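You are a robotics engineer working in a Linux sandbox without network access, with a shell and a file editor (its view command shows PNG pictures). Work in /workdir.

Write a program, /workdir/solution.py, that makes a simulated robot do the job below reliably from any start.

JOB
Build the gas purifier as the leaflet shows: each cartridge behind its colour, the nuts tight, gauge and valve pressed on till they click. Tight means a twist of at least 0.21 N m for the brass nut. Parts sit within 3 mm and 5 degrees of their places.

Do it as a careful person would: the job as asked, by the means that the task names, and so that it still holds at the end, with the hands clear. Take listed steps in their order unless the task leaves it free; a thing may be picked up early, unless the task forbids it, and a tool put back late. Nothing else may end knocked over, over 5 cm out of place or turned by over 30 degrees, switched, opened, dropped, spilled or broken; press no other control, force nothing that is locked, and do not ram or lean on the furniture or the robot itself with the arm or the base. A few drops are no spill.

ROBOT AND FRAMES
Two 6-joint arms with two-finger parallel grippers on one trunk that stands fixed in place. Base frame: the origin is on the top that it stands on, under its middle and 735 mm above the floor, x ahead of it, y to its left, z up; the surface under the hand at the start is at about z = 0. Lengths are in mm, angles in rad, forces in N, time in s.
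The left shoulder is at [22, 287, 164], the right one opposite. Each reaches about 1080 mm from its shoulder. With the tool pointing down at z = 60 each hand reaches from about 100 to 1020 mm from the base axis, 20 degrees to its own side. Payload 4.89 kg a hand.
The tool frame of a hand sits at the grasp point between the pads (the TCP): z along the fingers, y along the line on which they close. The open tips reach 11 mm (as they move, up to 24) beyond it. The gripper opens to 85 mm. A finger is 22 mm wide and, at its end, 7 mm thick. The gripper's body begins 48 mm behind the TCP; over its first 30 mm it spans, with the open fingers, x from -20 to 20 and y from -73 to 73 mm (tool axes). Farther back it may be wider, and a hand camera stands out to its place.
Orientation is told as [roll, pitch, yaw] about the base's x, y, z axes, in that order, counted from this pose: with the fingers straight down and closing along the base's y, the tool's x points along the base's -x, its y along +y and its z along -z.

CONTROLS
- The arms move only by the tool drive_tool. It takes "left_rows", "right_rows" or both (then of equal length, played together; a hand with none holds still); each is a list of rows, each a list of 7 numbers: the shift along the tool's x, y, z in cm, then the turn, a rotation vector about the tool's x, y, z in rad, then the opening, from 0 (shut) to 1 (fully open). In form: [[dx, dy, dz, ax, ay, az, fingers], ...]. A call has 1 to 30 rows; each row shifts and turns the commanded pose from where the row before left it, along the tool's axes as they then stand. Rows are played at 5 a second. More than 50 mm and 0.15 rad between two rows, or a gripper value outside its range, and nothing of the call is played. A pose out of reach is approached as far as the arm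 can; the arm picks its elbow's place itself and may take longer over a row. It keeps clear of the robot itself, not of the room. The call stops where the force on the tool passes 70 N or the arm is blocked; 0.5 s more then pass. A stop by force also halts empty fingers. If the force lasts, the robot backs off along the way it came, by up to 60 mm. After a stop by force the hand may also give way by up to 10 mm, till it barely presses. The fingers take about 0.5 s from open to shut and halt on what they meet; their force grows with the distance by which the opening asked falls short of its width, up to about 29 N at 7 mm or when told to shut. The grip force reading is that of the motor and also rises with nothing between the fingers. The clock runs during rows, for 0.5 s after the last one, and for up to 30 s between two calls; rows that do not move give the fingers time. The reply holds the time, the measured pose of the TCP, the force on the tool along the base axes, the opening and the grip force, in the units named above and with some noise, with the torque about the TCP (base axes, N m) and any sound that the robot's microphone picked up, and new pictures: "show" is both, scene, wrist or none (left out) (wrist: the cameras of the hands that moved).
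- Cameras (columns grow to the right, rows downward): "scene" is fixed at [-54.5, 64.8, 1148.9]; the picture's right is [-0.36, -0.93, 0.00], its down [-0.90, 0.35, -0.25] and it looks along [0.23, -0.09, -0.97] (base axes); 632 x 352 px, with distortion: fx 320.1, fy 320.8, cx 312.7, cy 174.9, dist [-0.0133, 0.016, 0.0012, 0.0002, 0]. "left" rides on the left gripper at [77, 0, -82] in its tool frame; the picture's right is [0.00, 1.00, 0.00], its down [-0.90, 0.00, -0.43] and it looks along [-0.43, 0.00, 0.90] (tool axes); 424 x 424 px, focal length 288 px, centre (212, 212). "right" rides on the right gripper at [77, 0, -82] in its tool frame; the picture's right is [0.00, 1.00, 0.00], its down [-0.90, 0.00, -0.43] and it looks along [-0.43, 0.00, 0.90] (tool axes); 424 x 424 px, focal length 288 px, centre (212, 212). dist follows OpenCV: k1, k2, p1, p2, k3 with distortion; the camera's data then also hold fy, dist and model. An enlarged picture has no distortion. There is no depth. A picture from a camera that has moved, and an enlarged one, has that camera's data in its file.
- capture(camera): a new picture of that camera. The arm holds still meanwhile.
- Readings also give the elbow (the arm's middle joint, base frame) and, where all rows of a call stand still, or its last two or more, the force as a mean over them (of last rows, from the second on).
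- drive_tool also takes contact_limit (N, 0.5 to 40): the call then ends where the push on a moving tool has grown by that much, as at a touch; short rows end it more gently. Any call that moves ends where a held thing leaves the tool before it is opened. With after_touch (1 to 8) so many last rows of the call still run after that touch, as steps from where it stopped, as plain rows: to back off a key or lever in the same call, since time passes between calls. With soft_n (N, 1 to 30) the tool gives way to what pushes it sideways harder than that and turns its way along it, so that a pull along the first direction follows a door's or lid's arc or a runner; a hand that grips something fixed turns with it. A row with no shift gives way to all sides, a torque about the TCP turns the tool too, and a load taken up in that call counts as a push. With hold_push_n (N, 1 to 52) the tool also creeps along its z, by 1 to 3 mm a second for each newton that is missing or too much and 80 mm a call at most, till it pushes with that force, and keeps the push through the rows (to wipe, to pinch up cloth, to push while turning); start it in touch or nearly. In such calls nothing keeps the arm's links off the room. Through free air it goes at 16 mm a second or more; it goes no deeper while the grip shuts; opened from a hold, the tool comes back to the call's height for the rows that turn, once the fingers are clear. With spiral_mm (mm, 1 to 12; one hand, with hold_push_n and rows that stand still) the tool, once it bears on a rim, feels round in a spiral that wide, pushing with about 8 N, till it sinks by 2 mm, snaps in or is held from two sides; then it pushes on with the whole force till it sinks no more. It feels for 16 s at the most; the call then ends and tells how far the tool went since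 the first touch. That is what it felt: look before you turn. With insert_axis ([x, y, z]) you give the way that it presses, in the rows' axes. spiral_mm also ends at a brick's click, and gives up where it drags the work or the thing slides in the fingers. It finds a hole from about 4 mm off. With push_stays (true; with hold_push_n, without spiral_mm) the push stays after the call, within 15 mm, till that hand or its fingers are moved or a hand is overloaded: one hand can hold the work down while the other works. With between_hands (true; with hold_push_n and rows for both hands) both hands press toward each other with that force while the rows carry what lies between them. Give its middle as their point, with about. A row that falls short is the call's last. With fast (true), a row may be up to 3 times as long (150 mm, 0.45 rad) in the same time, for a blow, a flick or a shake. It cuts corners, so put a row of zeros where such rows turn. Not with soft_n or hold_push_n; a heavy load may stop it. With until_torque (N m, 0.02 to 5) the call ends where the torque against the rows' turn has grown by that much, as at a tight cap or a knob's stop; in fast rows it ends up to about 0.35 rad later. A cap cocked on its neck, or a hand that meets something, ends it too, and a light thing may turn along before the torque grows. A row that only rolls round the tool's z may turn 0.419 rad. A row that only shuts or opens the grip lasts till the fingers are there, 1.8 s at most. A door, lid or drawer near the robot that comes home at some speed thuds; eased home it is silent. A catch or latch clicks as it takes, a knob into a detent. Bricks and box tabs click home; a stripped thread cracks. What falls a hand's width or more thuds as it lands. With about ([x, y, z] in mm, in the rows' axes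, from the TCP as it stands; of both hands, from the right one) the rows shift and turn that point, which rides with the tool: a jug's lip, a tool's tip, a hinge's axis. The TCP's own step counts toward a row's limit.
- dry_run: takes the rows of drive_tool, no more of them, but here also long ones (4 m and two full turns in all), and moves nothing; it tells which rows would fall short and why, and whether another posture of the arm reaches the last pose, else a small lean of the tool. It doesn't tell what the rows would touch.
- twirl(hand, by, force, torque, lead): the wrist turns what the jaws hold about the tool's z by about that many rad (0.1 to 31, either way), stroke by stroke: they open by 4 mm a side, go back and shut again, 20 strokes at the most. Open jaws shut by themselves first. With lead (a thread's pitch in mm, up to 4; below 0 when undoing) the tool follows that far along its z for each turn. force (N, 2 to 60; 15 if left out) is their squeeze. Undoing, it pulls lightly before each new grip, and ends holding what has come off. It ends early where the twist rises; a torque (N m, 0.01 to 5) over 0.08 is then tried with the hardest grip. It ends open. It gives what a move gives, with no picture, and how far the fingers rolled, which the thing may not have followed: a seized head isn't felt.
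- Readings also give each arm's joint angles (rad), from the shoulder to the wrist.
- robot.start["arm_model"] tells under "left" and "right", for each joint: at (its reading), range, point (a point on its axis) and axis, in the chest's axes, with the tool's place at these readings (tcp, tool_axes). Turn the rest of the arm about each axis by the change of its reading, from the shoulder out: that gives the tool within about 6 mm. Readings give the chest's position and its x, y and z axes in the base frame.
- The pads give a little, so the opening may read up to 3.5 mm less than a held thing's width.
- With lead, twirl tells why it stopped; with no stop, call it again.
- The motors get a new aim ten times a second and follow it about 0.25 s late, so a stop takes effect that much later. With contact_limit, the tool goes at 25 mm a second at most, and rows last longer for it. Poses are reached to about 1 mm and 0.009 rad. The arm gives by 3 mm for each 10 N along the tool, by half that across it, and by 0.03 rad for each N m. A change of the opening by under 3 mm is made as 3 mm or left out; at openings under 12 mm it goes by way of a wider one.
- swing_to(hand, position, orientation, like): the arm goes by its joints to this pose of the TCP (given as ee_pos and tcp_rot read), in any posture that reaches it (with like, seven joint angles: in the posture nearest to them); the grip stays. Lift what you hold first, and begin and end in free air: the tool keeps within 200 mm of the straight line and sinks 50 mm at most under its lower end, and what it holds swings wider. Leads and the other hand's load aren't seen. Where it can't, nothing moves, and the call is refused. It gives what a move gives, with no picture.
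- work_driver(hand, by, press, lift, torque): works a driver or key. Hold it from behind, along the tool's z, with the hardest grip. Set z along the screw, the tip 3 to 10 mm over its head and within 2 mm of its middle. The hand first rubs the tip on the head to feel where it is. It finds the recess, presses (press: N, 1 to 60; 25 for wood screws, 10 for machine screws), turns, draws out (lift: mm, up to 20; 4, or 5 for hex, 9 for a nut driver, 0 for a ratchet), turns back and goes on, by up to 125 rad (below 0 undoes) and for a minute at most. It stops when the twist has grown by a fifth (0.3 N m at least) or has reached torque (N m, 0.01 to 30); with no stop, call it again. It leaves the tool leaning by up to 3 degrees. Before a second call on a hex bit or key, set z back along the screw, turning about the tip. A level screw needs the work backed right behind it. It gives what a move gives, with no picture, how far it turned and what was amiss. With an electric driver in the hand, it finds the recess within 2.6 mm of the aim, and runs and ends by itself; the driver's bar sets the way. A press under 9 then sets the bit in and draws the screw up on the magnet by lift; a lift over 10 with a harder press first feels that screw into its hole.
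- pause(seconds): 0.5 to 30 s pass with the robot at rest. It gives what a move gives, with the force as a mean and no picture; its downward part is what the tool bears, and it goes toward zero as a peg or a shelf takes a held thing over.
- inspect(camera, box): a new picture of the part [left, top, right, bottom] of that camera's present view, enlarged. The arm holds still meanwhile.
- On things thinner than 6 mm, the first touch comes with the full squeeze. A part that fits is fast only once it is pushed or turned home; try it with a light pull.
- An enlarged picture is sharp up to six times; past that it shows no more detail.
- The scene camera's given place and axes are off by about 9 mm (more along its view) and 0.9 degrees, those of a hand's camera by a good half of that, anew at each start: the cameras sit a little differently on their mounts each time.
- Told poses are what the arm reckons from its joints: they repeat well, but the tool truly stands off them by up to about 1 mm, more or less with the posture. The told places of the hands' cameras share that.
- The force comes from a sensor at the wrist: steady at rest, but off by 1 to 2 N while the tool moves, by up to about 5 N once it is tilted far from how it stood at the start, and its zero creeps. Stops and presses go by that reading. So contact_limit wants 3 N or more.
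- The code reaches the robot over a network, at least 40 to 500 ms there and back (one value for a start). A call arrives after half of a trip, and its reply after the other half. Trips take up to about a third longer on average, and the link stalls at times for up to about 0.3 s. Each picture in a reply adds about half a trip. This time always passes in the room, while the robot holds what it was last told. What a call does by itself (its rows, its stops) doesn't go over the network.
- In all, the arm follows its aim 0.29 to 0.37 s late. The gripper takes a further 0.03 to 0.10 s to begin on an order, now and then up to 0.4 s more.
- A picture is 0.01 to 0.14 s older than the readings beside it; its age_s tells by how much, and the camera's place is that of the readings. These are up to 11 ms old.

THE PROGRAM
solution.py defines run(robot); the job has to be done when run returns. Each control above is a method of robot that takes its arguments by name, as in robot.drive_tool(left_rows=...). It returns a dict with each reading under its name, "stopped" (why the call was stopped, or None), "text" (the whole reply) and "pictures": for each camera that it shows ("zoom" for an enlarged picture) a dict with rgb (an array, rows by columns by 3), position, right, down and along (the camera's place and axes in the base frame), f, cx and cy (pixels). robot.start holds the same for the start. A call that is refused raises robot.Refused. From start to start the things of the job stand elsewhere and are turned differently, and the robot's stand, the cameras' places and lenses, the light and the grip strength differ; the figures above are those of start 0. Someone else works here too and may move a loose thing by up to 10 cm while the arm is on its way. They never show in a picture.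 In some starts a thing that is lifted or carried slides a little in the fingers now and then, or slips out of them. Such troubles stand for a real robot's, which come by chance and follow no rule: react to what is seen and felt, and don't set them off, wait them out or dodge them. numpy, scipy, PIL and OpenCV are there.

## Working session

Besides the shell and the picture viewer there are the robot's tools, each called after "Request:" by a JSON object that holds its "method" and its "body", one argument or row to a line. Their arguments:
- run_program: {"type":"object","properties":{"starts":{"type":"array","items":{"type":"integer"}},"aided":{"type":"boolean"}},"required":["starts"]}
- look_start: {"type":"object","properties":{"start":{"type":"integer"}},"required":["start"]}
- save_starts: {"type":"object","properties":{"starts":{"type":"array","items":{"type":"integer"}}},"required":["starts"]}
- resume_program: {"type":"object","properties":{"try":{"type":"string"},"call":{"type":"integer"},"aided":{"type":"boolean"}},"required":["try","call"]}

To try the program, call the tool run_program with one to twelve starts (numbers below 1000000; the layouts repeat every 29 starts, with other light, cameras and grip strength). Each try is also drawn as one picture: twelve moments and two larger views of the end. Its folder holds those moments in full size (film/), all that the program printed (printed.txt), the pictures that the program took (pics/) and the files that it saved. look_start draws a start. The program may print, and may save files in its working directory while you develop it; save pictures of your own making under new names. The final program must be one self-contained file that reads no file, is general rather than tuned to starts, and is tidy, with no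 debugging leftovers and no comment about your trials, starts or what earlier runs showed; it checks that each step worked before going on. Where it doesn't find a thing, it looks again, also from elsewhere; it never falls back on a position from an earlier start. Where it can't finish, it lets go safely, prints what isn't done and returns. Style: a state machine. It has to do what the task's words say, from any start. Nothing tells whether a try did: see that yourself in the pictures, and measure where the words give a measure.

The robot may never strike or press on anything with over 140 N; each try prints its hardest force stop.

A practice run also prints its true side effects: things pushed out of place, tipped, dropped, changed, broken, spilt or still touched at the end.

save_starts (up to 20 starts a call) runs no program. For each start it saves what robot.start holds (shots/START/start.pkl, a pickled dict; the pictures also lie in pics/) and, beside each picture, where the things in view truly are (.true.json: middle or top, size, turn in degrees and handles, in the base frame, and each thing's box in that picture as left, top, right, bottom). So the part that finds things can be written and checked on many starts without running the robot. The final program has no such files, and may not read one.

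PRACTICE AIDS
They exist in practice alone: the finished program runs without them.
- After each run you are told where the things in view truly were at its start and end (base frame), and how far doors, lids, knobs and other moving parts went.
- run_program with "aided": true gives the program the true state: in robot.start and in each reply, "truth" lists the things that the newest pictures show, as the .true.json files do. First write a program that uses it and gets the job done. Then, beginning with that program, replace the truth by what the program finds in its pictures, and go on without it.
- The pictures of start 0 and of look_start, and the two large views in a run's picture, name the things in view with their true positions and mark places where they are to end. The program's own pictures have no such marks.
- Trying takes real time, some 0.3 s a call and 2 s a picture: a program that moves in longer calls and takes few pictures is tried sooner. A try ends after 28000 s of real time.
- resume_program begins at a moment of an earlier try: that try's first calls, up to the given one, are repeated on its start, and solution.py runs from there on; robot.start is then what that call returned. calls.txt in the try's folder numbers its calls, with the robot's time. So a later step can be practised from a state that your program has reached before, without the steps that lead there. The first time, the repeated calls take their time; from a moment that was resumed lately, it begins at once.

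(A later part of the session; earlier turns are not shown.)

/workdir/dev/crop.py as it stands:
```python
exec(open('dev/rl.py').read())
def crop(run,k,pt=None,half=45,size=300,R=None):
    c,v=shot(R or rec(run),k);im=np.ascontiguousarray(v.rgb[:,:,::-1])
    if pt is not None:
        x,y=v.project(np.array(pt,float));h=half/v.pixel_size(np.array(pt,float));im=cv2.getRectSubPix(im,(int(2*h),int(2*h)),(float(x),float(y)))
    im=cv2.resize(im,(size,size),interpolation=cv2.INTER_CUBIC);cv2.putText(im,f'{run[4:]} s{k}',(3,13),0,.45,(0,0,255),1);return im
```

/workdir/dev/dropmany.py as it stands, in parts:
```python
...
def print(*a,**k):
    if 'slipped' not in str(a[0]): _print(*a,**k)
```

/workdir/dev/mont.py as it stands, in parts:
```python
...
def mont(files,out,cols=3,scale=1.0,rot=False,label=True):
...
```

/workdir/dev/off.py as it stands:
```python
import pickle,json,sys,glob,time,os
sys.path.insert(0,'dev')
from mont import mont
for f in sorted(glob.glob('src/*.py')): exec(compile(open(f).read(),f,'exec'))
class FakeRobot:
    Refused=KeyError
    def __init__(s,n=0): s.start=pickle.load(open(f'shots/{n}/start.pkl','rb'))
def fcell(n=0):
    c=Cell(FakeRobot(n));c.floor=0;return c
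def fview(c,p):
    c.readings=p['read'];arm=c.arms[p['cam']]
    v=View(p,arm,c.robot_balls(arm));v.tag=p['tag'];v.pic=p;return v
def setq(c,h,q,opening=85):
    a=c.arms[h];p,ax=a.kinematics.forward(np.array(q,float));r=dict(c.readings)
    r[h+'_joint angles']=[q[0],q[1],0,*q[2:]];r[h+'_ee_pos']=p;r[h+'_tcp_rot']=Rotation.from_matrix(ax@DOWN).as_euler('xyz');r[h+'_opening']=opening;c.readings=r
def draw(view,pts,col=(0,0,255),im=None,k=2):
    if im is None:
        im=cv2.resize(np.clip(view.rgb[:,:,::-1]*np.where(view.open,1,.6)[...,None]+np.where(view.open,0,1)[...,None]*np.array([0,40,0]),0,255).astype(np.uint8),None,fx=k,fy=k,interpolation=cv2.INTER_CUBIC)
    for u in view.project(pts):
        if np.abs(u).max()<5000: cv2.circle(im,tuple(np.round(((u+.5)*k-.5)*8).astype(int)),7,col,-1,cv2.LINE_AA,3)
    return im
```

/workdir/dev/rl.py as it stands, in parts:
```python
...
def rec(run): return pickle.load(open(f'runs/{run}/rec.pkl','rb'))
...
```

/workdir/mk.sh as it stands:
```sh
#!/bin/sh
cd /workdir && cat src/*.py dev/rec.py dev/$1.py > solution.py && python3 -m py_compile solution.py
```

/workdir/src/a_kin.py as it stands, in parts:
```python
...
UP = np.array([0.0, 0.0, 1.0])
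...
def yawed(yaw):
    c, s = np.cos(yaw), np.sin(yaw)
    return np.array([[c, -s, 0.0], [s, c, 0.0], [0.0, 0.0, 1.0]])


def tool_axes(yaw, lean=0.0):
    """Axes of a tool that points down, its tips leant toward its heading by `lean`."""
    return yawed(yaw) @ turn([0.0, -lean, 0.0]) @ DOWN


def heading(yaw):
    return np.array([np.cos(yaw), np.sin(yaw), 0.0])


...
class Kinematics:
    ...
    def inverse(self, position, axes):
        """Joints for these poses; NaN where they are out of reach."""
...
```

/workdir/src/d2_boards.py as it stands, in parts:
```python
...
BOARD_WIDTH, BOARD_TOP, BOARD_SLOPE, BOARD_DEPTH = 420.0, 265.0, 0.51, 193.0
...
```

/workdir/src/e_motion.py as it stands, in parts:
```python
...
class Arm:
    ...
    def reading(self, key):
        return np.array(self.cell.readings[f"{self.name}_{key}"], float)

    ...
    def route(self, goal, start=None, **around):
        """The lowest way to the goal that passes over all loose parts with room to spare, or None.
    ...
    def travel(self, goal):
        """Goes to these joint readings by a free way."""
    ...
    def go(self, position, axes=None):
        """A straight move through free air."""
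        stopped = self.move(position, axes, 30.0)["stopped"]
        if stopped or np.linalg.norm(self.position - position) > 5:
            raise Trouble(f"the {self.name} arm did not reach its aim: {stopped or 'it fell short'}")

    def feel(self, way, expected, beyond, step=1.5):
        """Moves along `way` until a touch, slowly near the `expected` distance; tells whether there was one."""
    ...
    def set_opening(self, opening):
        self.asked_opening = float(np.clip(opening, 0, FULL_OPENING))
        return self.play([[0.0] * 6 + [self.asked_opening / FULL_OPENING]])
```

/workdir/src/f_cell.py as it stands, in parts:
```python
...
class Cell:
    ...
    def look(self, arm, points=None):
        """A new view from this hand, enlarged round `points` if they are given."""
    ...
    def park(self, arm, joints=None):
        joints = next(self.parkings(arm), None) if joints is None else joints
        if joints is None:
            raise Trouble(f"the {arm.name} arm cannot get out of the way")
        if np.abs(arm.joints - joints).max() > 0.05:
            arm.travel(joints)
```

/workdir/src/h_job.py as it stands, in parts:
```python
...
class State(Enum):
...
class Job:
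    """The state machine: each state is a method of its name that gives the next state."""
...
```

```bash
cd /workdir; awk '/TROUBLE/{on=1} on' runs/034_start204/log.txt | grep -v "choose>SEARCH" | cut -c1-200 | head -50; grep -B8 TROUBLE runs/034_start204/log.txt | cut -c1-200; python3 dev/an.py 034 | grep -v "search>\|examine>" | cut -c1-160 | head -70
```

```text
78 t194 grasp TROUBLE the carbon cartridge slipped out of the fingers
85 t206 s37 recover>CHOOSE cpu0 
87 t209 s37 search>CHOOSE cpu0 target [353.0, 242.0, 25.0] guesses [] missing ['carbon cartridge']
89 t210 s38 search>CHOOSE cpu1 target [353.0, 242.0, 25.0] guesses [] missing ['carbon cartridge']
91 t215 s39 search>CHOOSE cpu1 target [480.0, 328.0, 25.0] guesses [] missing ['carbon cartridge']
93 t219 s40 search>CHOOSE cpu1 target [288.0, 392.0, 25.0] guesses [] missing ['carbon cartridge']
96 t230 s41 search>CHOOSE cpu1 target [480.0, 104.0, 25.0] guesses [] missing ['carbon cartridge']
98 t233 s42 search>CHOOSE cpu1 target [192.0, 136.0, 25.0] guesses [] missing ['carbon cartridge']
100 t238 s43 search>EXAMINE cpu1 target [160.0, 392.0, 25.0] guesses ['carbon[-52.0, 574.5, 0.0]'] missing ['carbon cartridge']
102 t243 s44 examine>CHOOSE cpu0 dismissed carbon[-52.0, 574.5, 0.0] err [-250.0, 236.5, 0.0] tilt 0
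104 t253 s44 search>CHOOSE cpu1 target [608.0, 296.0, 25.0] guesses [] missing ['carbon cartridge']
106 t258 s45 search>CHOOSE cpu1 target [320.0, 552.0, 25.0] guesses [] missing ['carbon cartridge']
109 t272 s46 search>CHOOSE cpu1 target [480.0, -56.0, 25.0] guesses [] missing ['carbon cartridge']
111 t278 s47 search>CHOOSE cpu1 target [128.0, 8.0, 25.0] guesses [] missing ['carbon cartridge']
113 t285 s48 search>CHOOSE cpu1 target [704.0, 136.0, 25.0] guesses [] missing ['carbon cartridge']
115 t291 s49 search>EXAMINE cpu1 target [0.0, 136.0, 25.0] guesses ['carbon[-72.0, 131.0, 0.0]'] missing ['carbon cartridge']
118 t305 s50 examine>CHOOSE cpu4 dismissed carbon[-72.0, 131.0, 0.0] err [-270.0, -207.0, 0.0] tilt 0
124 t330 s52 search>CHOOSE cpu2 target [576.0, 552.0, 25.0] guesses [] missing ['carbon cartridge']
126 t336 s53 search>EXAMINE cpu1 target [224.0, -120.0, 25.0] guesses ['carbon[-79.5, 562.0, 15.0][0.0, 1.0, 0.0]'] missing ['carbon cartridge']
129 t346 s54 examine>CHOOSE cpu0 dismissed carbon[-79.5, 562.0, 15.0][0.0, 1.0, 0.0] err [-165.5, -339.0, 0.0] tilt 90
130 t351 s54 search>CHOOSE cpu1 target [64.0, -56.0, 25.0] guesses [] missing ['carbon cartridge']
133 t362 s55 search>EXAMINE cpu2 target [768.0, 328.0, 25.0] guesses ['carbon[794.6, 471.7, 15.0][-0.383, 0.924, 0.0]'] missing ['carbon cartridge']
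136 t376 s56 examine>CHOOSE cpu0 dismissed carbon[794.6, 471.7, 15.0][-0.383, 0.924, 0.0] err [445.5, 9.5, -27.0] tilt 0
137 t384 s56 search>EXAMINE cpu1 target [64.0, 616.0, 25.0] guesses ['carbon[737.5, 555.5, 0.0]'] missing ['carbon cartridge']
137 t384 s56 examine>CHOOSE cpu0 dismissed carbon[737.5, 555.5, 0.0] err [404.5, 54.5, 0.0] tilt 0
137 t384 s56 choose>APPROACH cpu7 #20 oxygen[330.5, 500.5, 0.0] left park 2.00 pick z[-0.42, -0.24, -0.88] r27/16 -> (0.0, 0.0)
       s56 measure_resting d[1.0, -0.1, 0.0] ax[0.0, 0.0, 0.0] sh0.71 err [-2.5, -0.5, 0.0] tilt 0 | err [-1.5, -0.6, 0.0] tilt 0
       s57 measure_resting d[0.6, 0.1, 0.0] ax[0.0, 0.0, 0.0] sh0.10 err [-1.5, -0.6, 0.0] tilt 0 | err [-0.9, -0.6, 0.0] tilt 0
137 t384 s56 approach>GRASP cpu2 oxygen[332.1, 500.4, 0.0]
142 t400 s58 grasp>CARRY cpu0 oxygen[-32.6, -0.0, 70.4][0.479, 0.0, -0.878] open 29.9
       s59 measure_held d[0.0, 0.1, -0.1] ax[0.0, 0.0, -0.0] sh1.0 err [-1.1, -0.0, -0.6] tilt 0 | err [-1.0, 0.1, -0.6] tilt 0
153 t416 s59 carry>ALIGN cpu1 oxygen[-32.7, 0.0, 70.4][0.478, 0.0, -0.878] open 29.9
155 t420 s60 align>LOWER cpu0 
       feel True oxygen[303.2, 30.1, 37.8] [-1.4, -1.5, 0.4]
       s60 measure_held d[0.0, 0.1, 0.1] ax[-0.001, -0.001, 0.0] sh1.0 err [-0.8, 1.1, -0.1] tilt 0 | err [-0.7, 1.2, 0.1] tilt 0
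156 t422 s60 lower>RELEASE cpu1 oxygen[303.3, 30.2, 38.0] F[-1.4, -1.5, 0.4]
159 t432 s61 release>VERIFY cpu0 
       s61 measure_seated d[0.1, -0.3, -2.0] ax[0.0, 0.0, 0.0] sh0.93 err [-1.0, 1.5, -0.8] tilt 0 | err [-0.9, 1.2, -2.8] tilt 0
161 t436 s61 verify>CHOOSE cpu0 
163 t438 s62 search>CHOOSE cpu1 target [384.0, 328.0, 25.0] guesses [] missing ['carbon cartridge']
166 t447 s63 search>CHOOSE cpu1 target [480.0, 232.0, 25.0] guesses [] missing ['carbon cartridge']
169 t457 s64 choose>APPROACH cpu8 #23 drying[196.0, 338.5, 0.0] left park 2.00 pick z[-0.46, 0.12, -0.88] r27/26 -> (0.0, 80.0)
       s64 measure_resting d[0.5, -0.1, 0.0] ax[0.0, 0.0, 0.0] sh0.82 err [-2.0, 0.5, 0.0] tilt 0 | err [-1.5, 0.4, 0.0] tilt 0
       s65 measure_resting d[0.7, -0.1, 0.0] ax[0.0, 0.0, 0.0] sh0.93 err [-1.5, 0.4, 0.0] tilt 0 | err [-0.8, 0.3, 0.0] tilt 0
169 t457 s64 approach>GRASP cpu1 drying[197.2, 338.3, 0.0]
174 t473 s66 grasp>CARRY cpu0 drying[-32.7, 0.0, 69.8][0.478, 0.0, -0.879] open 29.7
       s67 measure_held d[0.1, 0.0, -0.1] ax[0.0, 0.0, -0.0] sh1.0 err [-0.1, 0.6, -0.5] tilt 0 | err [-0.0, 0.6, -0.6] tilt 0
180 t483 s67 carry>ALIGN cpu1 drying[-32.9, 0.0, 69.9][0.478, 0.0, -0.879] open 29.7
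182 t486 s68 align>LOWER cpu0 
       feel True drying[303.7, 110.2, 37.8] [-1.3, -1.2, 0.7]
0 t0 s0 survey>CHOOSE cpu45 views 18 man [302.62, 30.26, -0.0] boards [([484.0, 5.0], 0.04)] lid[263.6, -377.2, 0.0] lid[126.8, -64.4, 0.0] nut[270.1, -184.0, 0.0] lid[143.1, -156.9, 0.0] nut[300.7, -
39 t72 s18 choose>CALIBRATE cpu0 
39 t72 s18 calibrate>CHOOSE cpu8 [[303.02, 30.497, -0.001, -0.815], [303.708, 30.005, -0.0, -0.699]] ['drying cartridge', 'oxygen cartridge', 'carbon cartridge']
73 t183 s34 choose>APPROACH cpu0 #1 carbon[352.0, 241.5, 0.0] right park 0.21 pick z[0.0, 0.0, -1.0] r32/37 -> (0.0, -80.0)
       s34 measure_resting d[1.4, 0.4, 0.0] ax[0.0, 0.0, 0.0] sh0.18 err [-1.0, 0.5, 0.0] tilt 0 | err [0.4, 0.9, 0.0] tilt 0
       s35 measure_resting d[-0.3, 0.0, 0.0] ax[0.0, 0.0, 0.0] sh0.09 err [0.4, 0.9, 0.0] tilt 0 | err [0.1, 0.9, 0.0] tilt 0
73 t183 s34 approach>GRASP cpu2 carbon[353.1, 241.9, 0.0]
     85 drive_tool 206.2 stopped in row 4 (right hand): the held thing left the tool; the commanded pose is now the measured one []
78 t194 grasp TROUBLE the carbon cartridge slipped out of the fingers
== runs/034_start200 t1304 rss 289 cpu 123
0 t0 s0 survey>CHOOSE cpu50 views 18 man [303.12,-19.31,-0.0] boards [([483.0,-129.0],0.0)] nut[290.1,-206.1,0.0] lid[409.8,-351.5,0.0] lid[154.2,-185.2,0.0] nu
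   s35 resting d[0.1,-0.2,0.0] sh0.27 err [-0.5,0.2,0.0] tilt 0 | err [-0.4,-0.1,0.0] tilt 0
   s39 seated d[0.4,0.4,0.2] sh0.89 err [-1.8,-1.5,-1.0] tilt 0 | err [-1.4,-1.1,-0.7] tilt 0
   s41 resting d[-0.1,0.2,0.0] sh0.23 err [-0.2,-0.2,0.0] tilt 0 | err [-0.3,-0.1,0.0] tilt 0
   s45 seated d[0.3,-0.1,-1.2] sh0.88 err [-0.7,-0.5,-1.0] tilt 0 | err [-0.4,-0.6,-2.2] tilt 0
   s47 resting d[0.1,-0.4,0.0] sh0.24 err [-0.6,0.1,0.0] tilt 0 | err [-0.5,-0.2,0.0] tilt 0
   s51 seated d[0.6,-0.5,-1.1] sh0.90 err [-0.6,0.5,-1.0] tilt 0 | err [-0.0,-0.0,-2.0] tilt 0
553 t1304 s131 choose>WITHDRAW cpu0
== runs/034_start201 t1313 rss 291 cpu 104
0 t0 s0 survey>CHOOSE cpu47 views 18 man [303.88,-69.9,-0.0] boards [([490.0,11.0],6.26)] nut[293.4,-274.6,0.0] lid[226.2,-259.6,0.0] nut[183.3,-359.3,0.0] carb
   s52 resting d[-0.3,-0.2,0.0] sh0.25 err [-0.2,-0.7,0.0] tilt 0 | err [-0.5,-0.8,0.0] tilt 0
   s53 resting d[0.1,0.1,0.0] sh0.06 err [-0.5,-0.8,0.0] tilt 0 | err [-0.4,-0.7,0.0] tilt 0
   s58 resting d[-0.6,-0.3,0.0] sh0.27 err [-0.3,0.2,0.0] tilt 0 | err [-0.9,-0.1,0.0] tilt 0
537 t1313 s130 choose>WITHDRAW cpu0
== runs/034_start202 t1278 rss 282 cpu 110
   s33 resting d[-1.2,-1.1,0.0] sh0.16 err [1.0,1.5,0.0] tilt 0 | err [-0.2,0.4,0.0] tilt 0
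   s52 resting d[0.3,0.2,0.0] sh0.09 err [-0.8,-0.4,0.0] tilt 0 | err [-0.5,-0.3,0.0] tilt 0
   s54 held d[0.5,0.5,-3.5] ax[-0.013,-0.013,-0.0] sh1.0 err [0.4,-0.2,3.5] tilt 0 | err [0.9,0.4,-0.0] tilt 0
   s55 held d[0.4,0.4,-3.5] ax[-0.012,-0.012,-0.0] sh1.0 err [0.3,0.5,3.6] tilt 0 | err [0.7,0.9,0.1] tilt 0
   s58 resting d[0.2,0.4,0.0] sh0.10 err [-0.2,-0.5,0.0] tilt 0 | err [0.0,-0.2,0.0] tilt 0
284 drive_tool 498.6 stopped in row 10 (right hand): it sank and bears again,or is held from two sides ['the right tool went since the first touch: [-1.3,-1.4,0
   s119 seated d[0.1,-0.1,-1.5] sh0.52 err [-0.0,0.2,-0.6] tilt 0 | err [0.1,0.1,-2.1] tilt 0
526 t1278 s126 choose>WITHDRAW cpu0
== runs/034_start203 t1590 rss 281 cpu 121
   s33 resting d[0.6,-0.5,0.0] sh0.17 err [-0.5,0.5,0.0] tilt 0 | err [0.1,0.0,0.0] tilt 0
   s34 resting d[-0.2,-0.3,0.0] sh0.14 err [0.1,0.0,0.0] tilt 0 | err [-0.2,-0.3,0.0] tilt 0
   s38 seated d[0.6,0.7,-1.2] sh0.86 err [-0.4,-1.1,-1.0] tilt 0 | err [0.1,-0.4,-2.2] tilt 0
   s40 resting d[0.3,-0.8,0.0] sh0.25 err [-1.0,0.4,0.0] tilt 0 | err [-0.7,-0.4,0.0] tilt 0
   s44 seated d[0.3,0.2,-1.3] sh0.85 err [-0.4,-0.1,-1.0] tilt 0 | err [-0.1,0.1,-2.2] tilt 0
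   s50 seated d[0.3,0.4,-0.9] sh0.84 err [-0.4,-0.1,-1.0] tilt 0 | err [-0.1,0.3,-1.9] tilt 0
   s82 resting None sh0.00 err [-60.4,-63.1,-0.5] tilt 0 |
273 t561 s81 approach>CHOOSE cpu0 lid[48.6,-283.1,0.0] lost ['lid[48.6,-283.1,0.0]']
   s125 held d[-0.0,-0.0,0.1] ax[0.004,0.0,-0.0] sh1.0 err [-2.1,0.2,0.4] tilt 0 | err [-2.1,0.2,0.5] tilt 0
   s128 resting d[-2.2,-0.9,0.0] ax[0.101,0.036,0.0] sh0.25 err [0.4,-0.0,-0.5] tilt 84 | err [0.2,-0.2,-0.5] tilt 84
   s129 resting d[-0.8,-0.3,0.0] ax[0.012,0.003,0.0] sh0.31 err [0.2,-0.2,-0.5] tilt 84 | err [-0.3,-0.4,-0.5] tilt 84
   s139 held d[-0.0,0.0,0.0] ax[-0.002,-0.0,0.0] sh1.0 err [-0.3,0.8,1.8] tilt 0 | err [-0.3,0.8,1.8] tilt 0
593 t1590 s142 choose>WITHDRAW cpu0
== runs/034_start204 t549 rss 286 cpu 106
   s34 resting d[1.4,0.4,0.0] sh0.18 err [-1.0,0.5,0.0] tilt 0 | err [0.4,0.9,0.0] tilt 0
   s35 resting d[-0.3,0.0,0.0] sh0.09 err [0.4,0.9,0.0] tilt 0 | err [0.1,0.9,0.0] tilt 0
85 drive_tool 206.2 stopped in row 4 (right hand): the held thing left the tool []
78 t194 grasp TROUBLE the carbon cartridge slipped out of the fingers
85 t206 s37 recover>CHOOSE cpu0
   s57 resting d[0.6,0.1,0.0] sh0.10 err [-1.5,-0.6,0.0] tilt 0 | err [-0.9,-0.6,0.0] tilt 0
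   s61 seated d[0.1,-0.3,-2.0] sh0.93 err [-1.0,1.5,-0.8] tilt 0 | err [-0.9,1.2,-2.8] tilt 0
   s69 seated d[0.4,-0.5,-1.5] sh0.88 err [-0.9,1.5,-0.8] tilt 0 | err [-0.5,1.0,-2.3] tilt 0
205 t549 s75 choose>WITHDRAW cpu0
== runs/034_start205 t1482 rss 293 cpu 107
0 t0 s0 survey>CHOOSE cpu50 views 18 man [303.58,-70.0,0.0] boards [([472.0,-133.0],6.27)] lid[118.8,-40.5,0.0] nut[348.0,-236.0,0.0] lid[343.5,-504.4,0.0] nut[
   s34 resting d[-0.5,1.3,0.0] sh0.35 err [-0.5,-1.5,0.0] tilt 0 | err [-1.0,-0.2,0.0] tilt 0
149 drive_tool 361.3  ['the right tool went since the first touch: [-0.3,-0.1,0.0]']
   s53 resting d[-0.4,1.5,0.0] sh0.22 err [-1.0,-0.8,0.0] tilt 0 | err [-1.4,0.7,0.0] tilt 0
   s54 resting d[0.3,0.2,0.0] sh0.07 err [-1.4,0.7,0.0] tilt 0 | err [-1.2,0.9,0.0] tilt 0
   s120 seated d[0.2,-0.0,-1.2] sh0.51 err [-0.2,0.3,-1.0] tilt 0 | err [0.0,0.3,-2.2] tilt 0
530 t1482 s127 choose>WITHDRAW cpu0
== runs/034_start206 t1359 rss 289 cpu 105
0 t0 s0 survey>CHOOSE cpu49 views 18 man [303.73,-19.69,-0.0] boards [([476.0,-141.0],0.13)] nut[339.3,-193.4,0.0] nut[326.1,-340.0,0.0] nut[222.6,-219.3,0.0] l
   s39 seated d[0.4,-0.4,-1.4] sh0.85 err [0.0,-0.0,-0.6] tilt 0 | err [0.5,-0.4,-2.0] tilt 0
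   s40 resting d[0.6,-0.2,0.0] sh0.06 err [-1.0,0.0,0.0] tilt 0 | err [-0.4,-0.2,0.0] tilt 0
   s45 seated d[-0.4,-0.0,-2.3] sh0.82 err [1.1,-0.0,-0.6] tilt 0 | err [0.7,-0.0,-2.8] tilt 0
140 drive_tool 327.3 stopped in row 10 (right hand): it sank and bears again,or is held from two sides ['the right tool went since the first touch: [-1.6,-0.7,0
   s52 seated d[-0.1,-0.5,-2.0] sh0.78 err [0.1,1.0,-0.6] tilt 0 | err [-0.0,0.5,-2.6] tilt 0
   s53 resting d[1.1,-1.7,0.0] sh0.21 err [-1.5,1.7,0.0] tilt 0 | err [-0.4,-0.1,0.0] tilt 0
   s54 resting d[0.3,-0.4,0.0] sh0.13 err [-0.4,-0.1,0.0] tilt 0 | err [-0.1,-0.5,0.0] tilt 0
485 t1359 s119 choose>WITHDRAW cpu0
== runs/034_start207 t1414 rss 289 cpu 113
0 t0 s0 survey>CHOOSE cpu48 views 18 man [302.61,-119.1,-0.0] boards [([472.0,-171.0],6.22)] sleeve[500.3,99.7,0.0] nut[196.0,-292.0,0.0] nut[112.0,-269.4,0.0] 
   s40 resting d[1.6,-2.4,0.0] sh0.09 err [-1.5,2.5,0.0] tilt 0 | err [0.1,0.1,0.0] tilt 0
116 drive_tool 258.6 stopped in row 10 (right hand): it sank and bears again,or is held from two sides ['the right tool went since the first touch: [-0.3,-1.7,0
```

View /workdir/runs/034_start204/film.png

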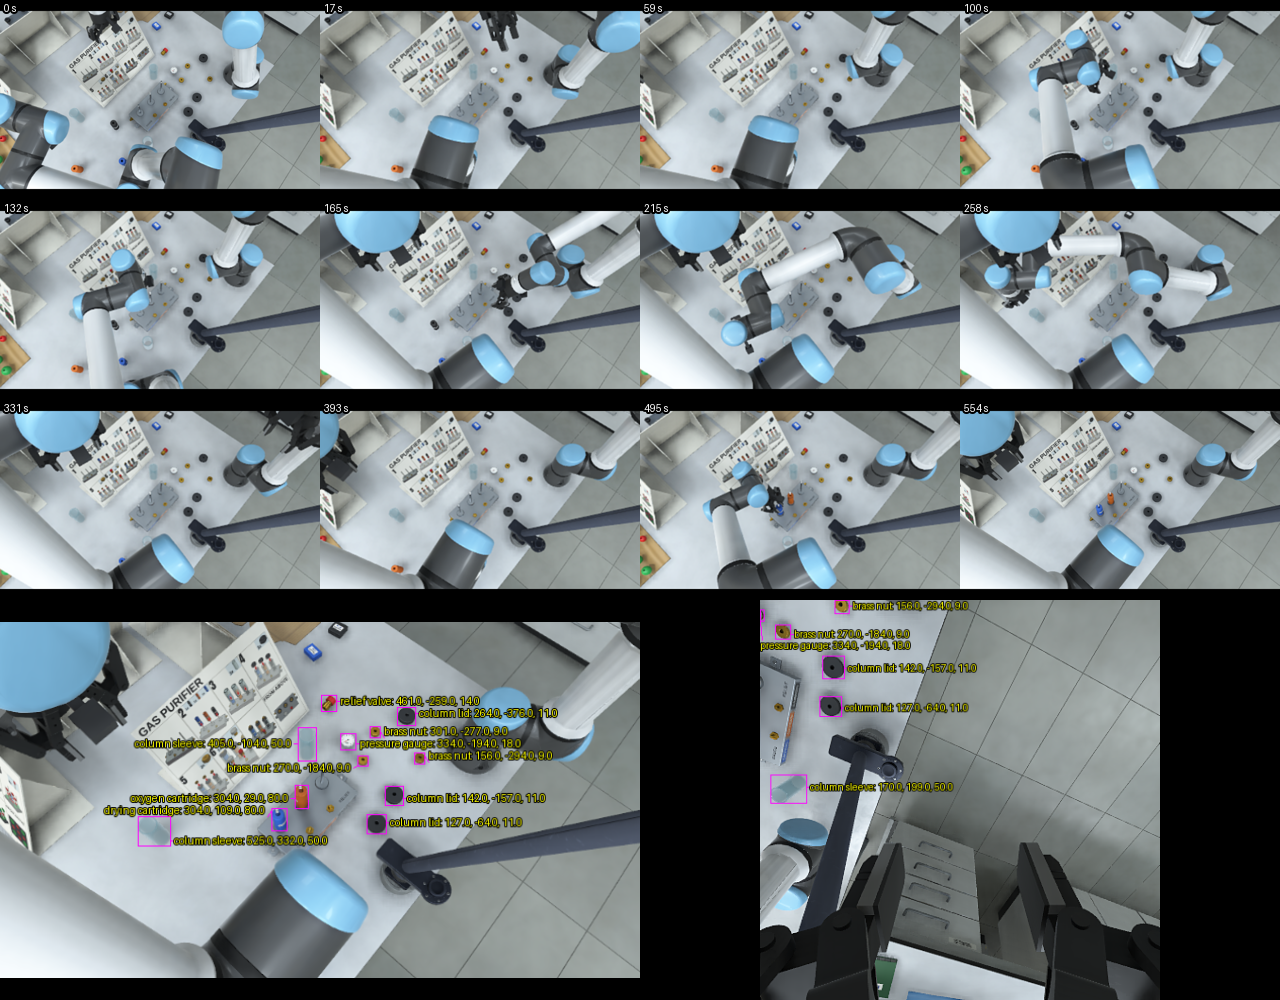

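```bash
cd /workdir && cat > /tmp/t.py <<'EOF'
exec(open('dev/crop.py').read())
R=rec('034_start204')
for k,s in enumerate(R['shots']):
    if k>=35:
        T=[(t['centre'],t.get('tilt'),t.get('box')) for t in s['truth'] or [] if 'carbon' in t['name']]
        if T: print(k,s['t'],s['cam'],T)
mont([crop('034_start204',k,R=R,size=424) for k in (36,37,38,39,41,44)],'v/a.png',3)
EOF
python3 /tmp/t.py; sed -n 83,88p runs/034_start204/calls.txt | cut -c1-250; ls runs/034_start204/film
```

```text
35 194.1 right [([353.0, 241.0, 42.0], 0, None)]
36 204.2 right [([353.0, 241.0, 42.0], 0, None)]
37 210.2 right [([98.0, 899.0, 15.0], 90, None)]
38 215.4 right [([86.0, 943.0, 15.0], 90, None)]
39 218.9 right [([86.0, 943.0, 15.0], 90, None)]
40 229.6 right [([86.0, 943.0, 15.0], 90, None)]
41 233.3 right [([86.0, 943.0, 15.0], 90, None)]
42 238.0 right [([86.0, 943.0, 15.0], 90, None)]
43 242.8 right [([86.0, 943.0, 15.0], 90, None)]
44 258.3 right [([86.0, 943.0, 15.0], 90, None)]
45 271.9 right [([86.0, 943.0, 15.0], 90, None)]
46 278.5 right [([86.0, 943.0, 15.0], 90, None)]
47 285.3 right [([86.0, 943.0, 15.0], 90, None)]
48 291.2 right [([86.0, 943.0, 15.0], 90, None)]
49 304.9 right [([86.0, 943.0, 15.0], 90, None)]
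50 309.2 right [([86.0, 943.0, 15.0], 90, None)]
51 320.5 right [([86.0, 943.0, 15.0], 90, None)]
52 335.6 left [([86.0, 943.0, 15.0], 90, None)]
53 345.9 right [([86.0, 943.0, 15.0], 90, None)]
54 362.1 right [([86.0, 943.0, 15.0], 90, None)]
55 376.1 left [([86.0, 943.0, 15.0], 90, None)]
56 397.5 left [([86.0, 943.0, 15.0], 90, None)]
57 399.7 left [([86.0, 943.0, 15.0], 90, None)]
58 414.0 left [([86.0, 943.0, 15.0], 90, None)]
59 420.1 left [([86.0, 943.0, 15.0], 90, None)]
60 431.6 left [([86.0, 943.0, 15.0], 90, None)]
61 435.9 left [([86.0, 943.0, 15.0], 90, None)]
62 446.6 left [([86.0, 943.0, 15.0], 90, None)]
63 457.4 left [([86.0, 943.0, 15.0], 90, None)]
64 471.1 left [([86.0, 943.0, 15.0], 90, None)]
65 473.3 left [([86.0, 943.0, 15.0], 90, None)]
66 481.3 left [([86.0, 943.0, 15.0], 90, None)]
67 486.1 left [([86.0, 943.0, 15.0], 90, None)]
68 497.2 left [([86.0, 943.0, 15.0], 90, None)]
69 501.4 left [([86.0, 943.0, 15.0], 90, None)]
70 511.0 left [([86.0, 943.0, 15.0], 90, None)]
71 519.7 left [([86.0, 943.0, 15.0], 90, None)]
72 529.4 left [([86.0, 943.0, 15.0], 90, None)]
73 539.4 left [([86.0, 943.0, 15.0], 90, None)]
74 549.0 left [([86.0, 943.0, 15.0], 90, None)]
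83 204.2 s drive_tool
84 204.4 s inspect
85 206.2 s drive_tool
86 207.7 s drive_tool
87 208.8 s drive_tool
88 210.2 s drive_tool
00_0s.png
01_17s.png
02_59s.png
03_100s.png
04_132s.png
05_165s.png
06_215s.png
07_258s.png
08_331s.png
09_393s.png
10_495s.png
11_554s.png
```

```bash
cd /workdir && cat > dev/e12.py <<'EOF'
def _cal(j):
    c=j.cell;b=c.boards[0];arm=c.arms['right'];c.park(c.arms['left'])
    ridge=b.place+yawed(b.yaw)@[BOARD_SLOPE*BOARD_TOP,-60,BOARD_TOP]
    for dy in (np.pi/2,-np.pi/2):
        ax=tool_axes(b.yaw+dy);q=arm.kinematics.inverse(ridge+70*UP,ax)
        if not np.isnan(q).any() and arm.route(q) is not None: break
    arm.travel(q);c.look(arm);print('ridge',R(ridge),R(arm.position))
    arm.set_opening(0)
    r=arm.feel(-UP,40,30);print('down',r,R(arm.position),R(arm.reading('force')));c.look(arm)
    arm.go(ridge+50*UP);front=-heading(b.yaw)
    arm.go(ridge+50*UP+60*front);arm.go(ridge-0*UP+60*front)
    r=arm.feel(-front,30,45);print('side',r,R(arm.position),R((arm.position-ridge)@front),R(arm.reading('force')));c.look(arm)
    print([t for t in TRUTH['last'] if 'leaflet' in t['name']])
    arm.go(arm.position+30*front);arm.go(arm.position+80*UP)
    return State.DONE
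Job.calibrate=_cal
EOF
./mk.sh e12
```

```text
(no output)
```

Request:
{"method": "run_program", "body": {
  "starts": [23],
  "aided": true
}}

```text
start 23: the program ran to its end; ended at 64 s after 34 calls; force stops 0; side effects: none; picture: runs/035_start23/film.png
truly, at the start (base frame, mm): drying cartridge middle [220.0, 6.0, 42.0], turned 22.0 degrees; column lid middle [578.0, 412.0, 11.0], turned 152.0 degrees; oxygen cartridge middle [250.0, -179.0, 42.0], turned -82.0 degrees; column sleeve middle [534.0, 13.0, 50.0], turned 102.0 degrees; column lid middle [582.0, 581.0, 11.0], turned 39.0 degrees; carbon cartridge middle [292.0, 17.0, 42.0], turned 77.0 degrees; column sleeve middle [388.0, -104.0, 50.0], turned 82.0 degrees; column lid middle [908.0, 406.0, 11.0], turned 32.0 degrees; brass nut middle [663.0, 201.0, 9.0], turned 82.0 degrees; brass nut middle [751.0, 197.0, 9.0], turned -170.0 degrees; brass nut middle [847.0, 314.0, 9.0], turned 28.0 degrees; pressure gauge middle [625.0, 355.0, 18.0], turned 44.0 degrees; relief valve middle [695.0, 450.0, 14.0], turned 80.0 degrees; purifier leaflet middle [279.0, 334.0, 133.0], turned 53.0 degrees
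truly, at the end (base frame, mm): drying cartridge middle [220.0, 6.0, 42.0], turned 22.0 degrees; column sleeve middle [368.0, -251.0, 50.0], turned -8.0 degrees; column lid middle [578.0, 412.0, 11.0], turned 152.0 degrees; oxygen cartridge middle [250.0, -179.0, 42.0], turned -82.0 degrees; column sleeve middle [534.0, 13.0, 50.0], turned 102.0 degrees; column lid middle [582.0, 581.0, 11.0], turned 39.0 degrees; carbon cartridge middle [292.0, 17.0, 42.0], turned 77.0 degrees; column sleeve middle [388.0, -104.0, 50.0], turned 82.0 degrees; column lid middle [908.0, 406.0, 11.0], turned 32.0 degrees; brass nut middle [663.0, 201.0, 9.0], turned 82.0 degrees; brass nut middle [751.0, 197.0, 9.0], turned -170.0 degrees; brass nut middle [847.0, 314.0, 9.0], turned 28.0 degrees; pressure gauge middle [625.0, 355.0, 18.0], turned 44.0 degrees; relief valve middle [695.0, 450.0, 14.0], turned 80.0 degrees
calibrate: the right arm finds no free way
calibrate: the right arm finds no free way
calibrate: the right arm finds no free way
calibrate: the right arm finds no free way
calibrate: the right arm finds no free way
calibrate: the right arm finds no free way
calibrate: the right arm finds no free way
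calibrate: the right arm finds no free way
calibrate: the right arm finds no free way
calibrate: the right arm finds no free way
calibrate: the right arm finds no free way
calibrate: the right arm finds no free way
calibrate: the right arm finds no free way
calibrate: the right arm finds no free way
calibrate: the right arm finds no free way
calibrate: the right arm finds no free way
calibrate: the right arm finds no free way
calibrate: the right arm finds no free way
calibrate: the right arm finds no free way
calibrate: the right arm finds no free way
calibrate: the right arm finds no free way
calibrate: the right arm finds no free way
calibrate: the right arm finds no free way
calibrate: the right arm finds no free way
calibrate: the right arm finds no free way
Not done: all of it.
```

Request:
{"method": "run_program", "body": {
  "starts": [0],
  "aided": true
}}

```text
start 0: the program ran to its end; ended at 119 s after 52 calls; force stops 0; side effects: none; picture: runs/036_start0/film.png
truly, at the start (base frame, mm): drying cartridge middle [266.0, 184.0, 42.0], turned -132.0 degrees; column sleeve middle [516.0, 293.0, 50.0], turned 25.0 degrees; column lid middle [433.0, -536.0, 11.0], turned 67.0 degrees; oxygen cartridge middle [121.0, 237.0, 42.0], turned -73.0 degrees; column sleeve middle [77.0, 89.0, 50.0], turned -27.0 degrees; column lid middle [277.0, -545.0, 11.0], turned 103.0 degrees; carbon cartridge middle [182.0, 70.0, 42.0], turned -54.0 degrees; column sleeve middle [340.0, 82.0, 50.0], turned -40.0 degrees; column lid middle [49.0, -283.0, 11.0], turned -49.0 degrees; brass nut middle [237.0, -331.0, 9.0], turned 163.0 degrees; brass nut middle [219.0, -415.0, 9.0], turned -115.0 degrees; pressure gauge middle [410.0, -311.0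, 18.0], turned 53.0 degrees; relief valve middle [296.0, -439.0, 14.0], turned -75.0 degrees; purifier leaflet middle [593.0, -102.0, 133.0], turned -90.0 degrees; pellet case middle [620.0, -520.0, 9.0], turned -8.0 degrees
truly, at the end (base frame, mm): drying cartridge middle [266.0, 184.0, 42.0], turned -132.0 degrees; column sleeve middle [516.0, 293.0, 50.0], turned 25.0 degrees; column lid middle [433.0, -536.0, 11.0], turned 67.0 degrees; oxygen cartridge middle [121.0, 237.0, 42.0], turned -73.0 degrees; column sleeve middle [77.0, 89.0, 50.0], turned -27.0 degrees; carbon cartridge middle [182.0, 70.0, 42.0], turned -54.0 degrees; column sleeve middle [340.0, 82.0, 50.0], turned -40.0 degrees; brass nut middle [144.0, -283.0, 9.0], turned -87.0 degrees; brass nut middle [237.0, -331.0, 9.0], turned 163.0 degrees; pressure gauge middle [410.0, -311.0, 18.0], turned 53.0 degrees; purifier leaflet middle [611.0, -105.0, 133.0], turned -87.0 degrees; box leaflet middle [930.0, -311.0, 133.0], turned 0.0 degrees
truly, parts that move: brown sample box right lid wing turns from 90 (shut) to 0 (open) degrees: 0 at the start, 0 to 0 on the way, 0 at the end
ridge [635.3, -163.3, 265.0] [635.9, -163.9, 335.9]
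down True [635.6, -163.9, 278.2] [0.7, 0.0, -0.5]
side False [650.0, -163.6, 266.0] -14.7 [-1.5, -0.6, 2.2]
[{'name': 'purifier leaflet', 'centre': [613.0, -105.0, 134.0], 'size': [420.0, 193.0, 265.0], 'yaw': -87.0, 'tilt': 1, 'foot_top_z': [0.0, 268.0]}, {'name': 'box leaflet', 'centre': [930.0, -311.0, 133.0], 'size': [420.0, 193.0, 265.0], 'yaw': 0.0, 'tilt': 0, 'foot_top_z': [0.0, 265.0]}]
```

```bash
cd /workdir && cat > /tmp/t.py <<'EOF'
exec(open('dev/rl.py').read())
import re
for run in ('023_start8','024_start23','028_start11','028_start22','030_start18','034_start204'):
    L=open(f'runs/{run}/log.txt').read().split('\n');R=rec(run)
    for i,l in enumerate(L):
        if 'slipped out' in l:
            ch=next(x for x in L[i::-1] if 'choose>APPROACH' in x);row=next((x for x in L[i:i-3:-1] if 'left the tool' in x),'');n=int(l.split()[0])
            st=next(s for s in R['states'] if s['call']>n);h='left' if ' left ' in ch else 'right'
            sh=[s for s in R['shots'] if s['call']>n+(8 if 'grasp' in l else 0)]
            name=l.split('the ')[1].split(' slipped')[0].split()[-1]
            print(run,ch.split()[6:9],l.split()[2],re.findall(r'row \d+',row),'hand after',np.round(st['read'][h+'_ee_pos']),[(t['centre'],t['tilt']) for t in sh[min(3,len(sh)-1)]['truth'] or [] if name in t['name'] and t.get('tilt',0)>5],np.round(st['man'][0][:2]))
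EOF
python3 /tmp/t.py 2>&1 | cut -c1-260
```

```text
023_start8 ['nut[318.6,', '-340.0,', '0.0]'] grasp ['row 3'] hand after [ 319. -340.  108.] [] [ 304. -120.]
024_start23 ['sleeve[367.3,', '-251.2,', '0.0]'] carry ['row 12'] hand after [422. 108. 272.] [([1109.0, -184.0, -711.0], 90)] [471. 194.]
028_start11 ['sleeve[441.8,', '322.2,', '0.0]'] grasp ['row 4'] hand after [441. 321. 191.] [] [304.  30.]
028_start22 ['oxygen[188.5,', '165.5,', '0.0]'] carry ['row 1'] hand after [190. 163. 184.] [] [ 304. -120.]
030_start18 ['lid[231.6,', '-405.8,', '0.0]'] carry ['row 4'] hand after [ 340. -308.  196.] [([397.0, -431.0, 11.0], 180)] [304. -70.]
030_start18 ['lid[383.8,', '-435.7,', '-0.0]'] carry ['row 6'] hand after [ 409. -182.  209.] [] [304. -70.]
034_start204 ['carbon[352.0,', '241.5,', '0.0]'] grasp ['row 4'] hand after [353. 242. 176.] [([86.0, 943.0, 15.0], 90)] [303.  30.]
```

```bash
cd /workdir && grep -n "TABLE_GRID\|GRID_STEP\|widen_work_area\|work_places" src/*.py dev/rl.py dev/rec.py dev/b_drop.py | cut -c1-170
```

```text
src/d4_finding.py:5:GRID_STEP = 4.0
src/d4_finding.py:6:TABLE_GRID = np.stack(np.meshgrid(np.arange(-100, 1060, GRID_STEP), np.arange(-760, 760, GRID_STEP),
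src/d4_finding.py:46:    points = np.concatenate([TABLE_GRID, np.full(TABLE_GRID.shape[:2] + (1,), z)], -1).astype(np.float32)
src/f_cell.py:29:        self.work_places, self.surroundings = [], None
src/f_cell.py:76:        self.widen_work_area([part.middle])
src/f_cell.py:89:    def widen_work_area(self, places):
src/f_cell.py:90:        self.work_places += list(places)
src/f_cell.py:91:        self.surroundings = Surroundings(self.work_places, [arm.kinematics.foot for arm in self.arms.values()])
src/f_cell.py:95:        ground = np.concatenate([TABLE_GRID, np.zeros(TABLE_GRID.shape[:2] + (1,))], -1)
src/f_cell.py:102:        self.bare_table = GRID_STEP * ndimage.distance_transform_edt(known)
src/g_plan.py:192:        spots = np.concatenate([TABLE_GRID, np.full(TABLE_GRID.shape[:2] + (1,), 15.0)], -1)[::5, ::5]
src/g_plan.py:193:        inside = ConvexHull(np.array(self.cell.work_places)[:, :2]).equations
src/h_job.py:85:        cell.widen_work_area([part.middle for part in cell.loose] + list(cell.manifold.envelope().corners()))
src/h_job.py:161:        spots = np.concatenate([TABLE_GRID, np.full(TABLE_GRID.shape[:2] + (1,), 25.0)], -1)[25::8, ::8]
dev/rl.py:9:    c.work_places=[];c.widen_work_area(s['work']);c.bare_table=s['bare'].astype(float);c.floor=s['floor']
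dev/rec.py:22:      err={h:a.mount_error.copy() for h,a in c.arms.items()},work=list(c.work_places),bare=None if c.bare_table is None else c.bare_table.astype(np.float16)
dev/b_drop.py:26:    c.loose.append(p);c.widen_work_area([p.middle]);return run,k,c,p,seat,gap(p)
```

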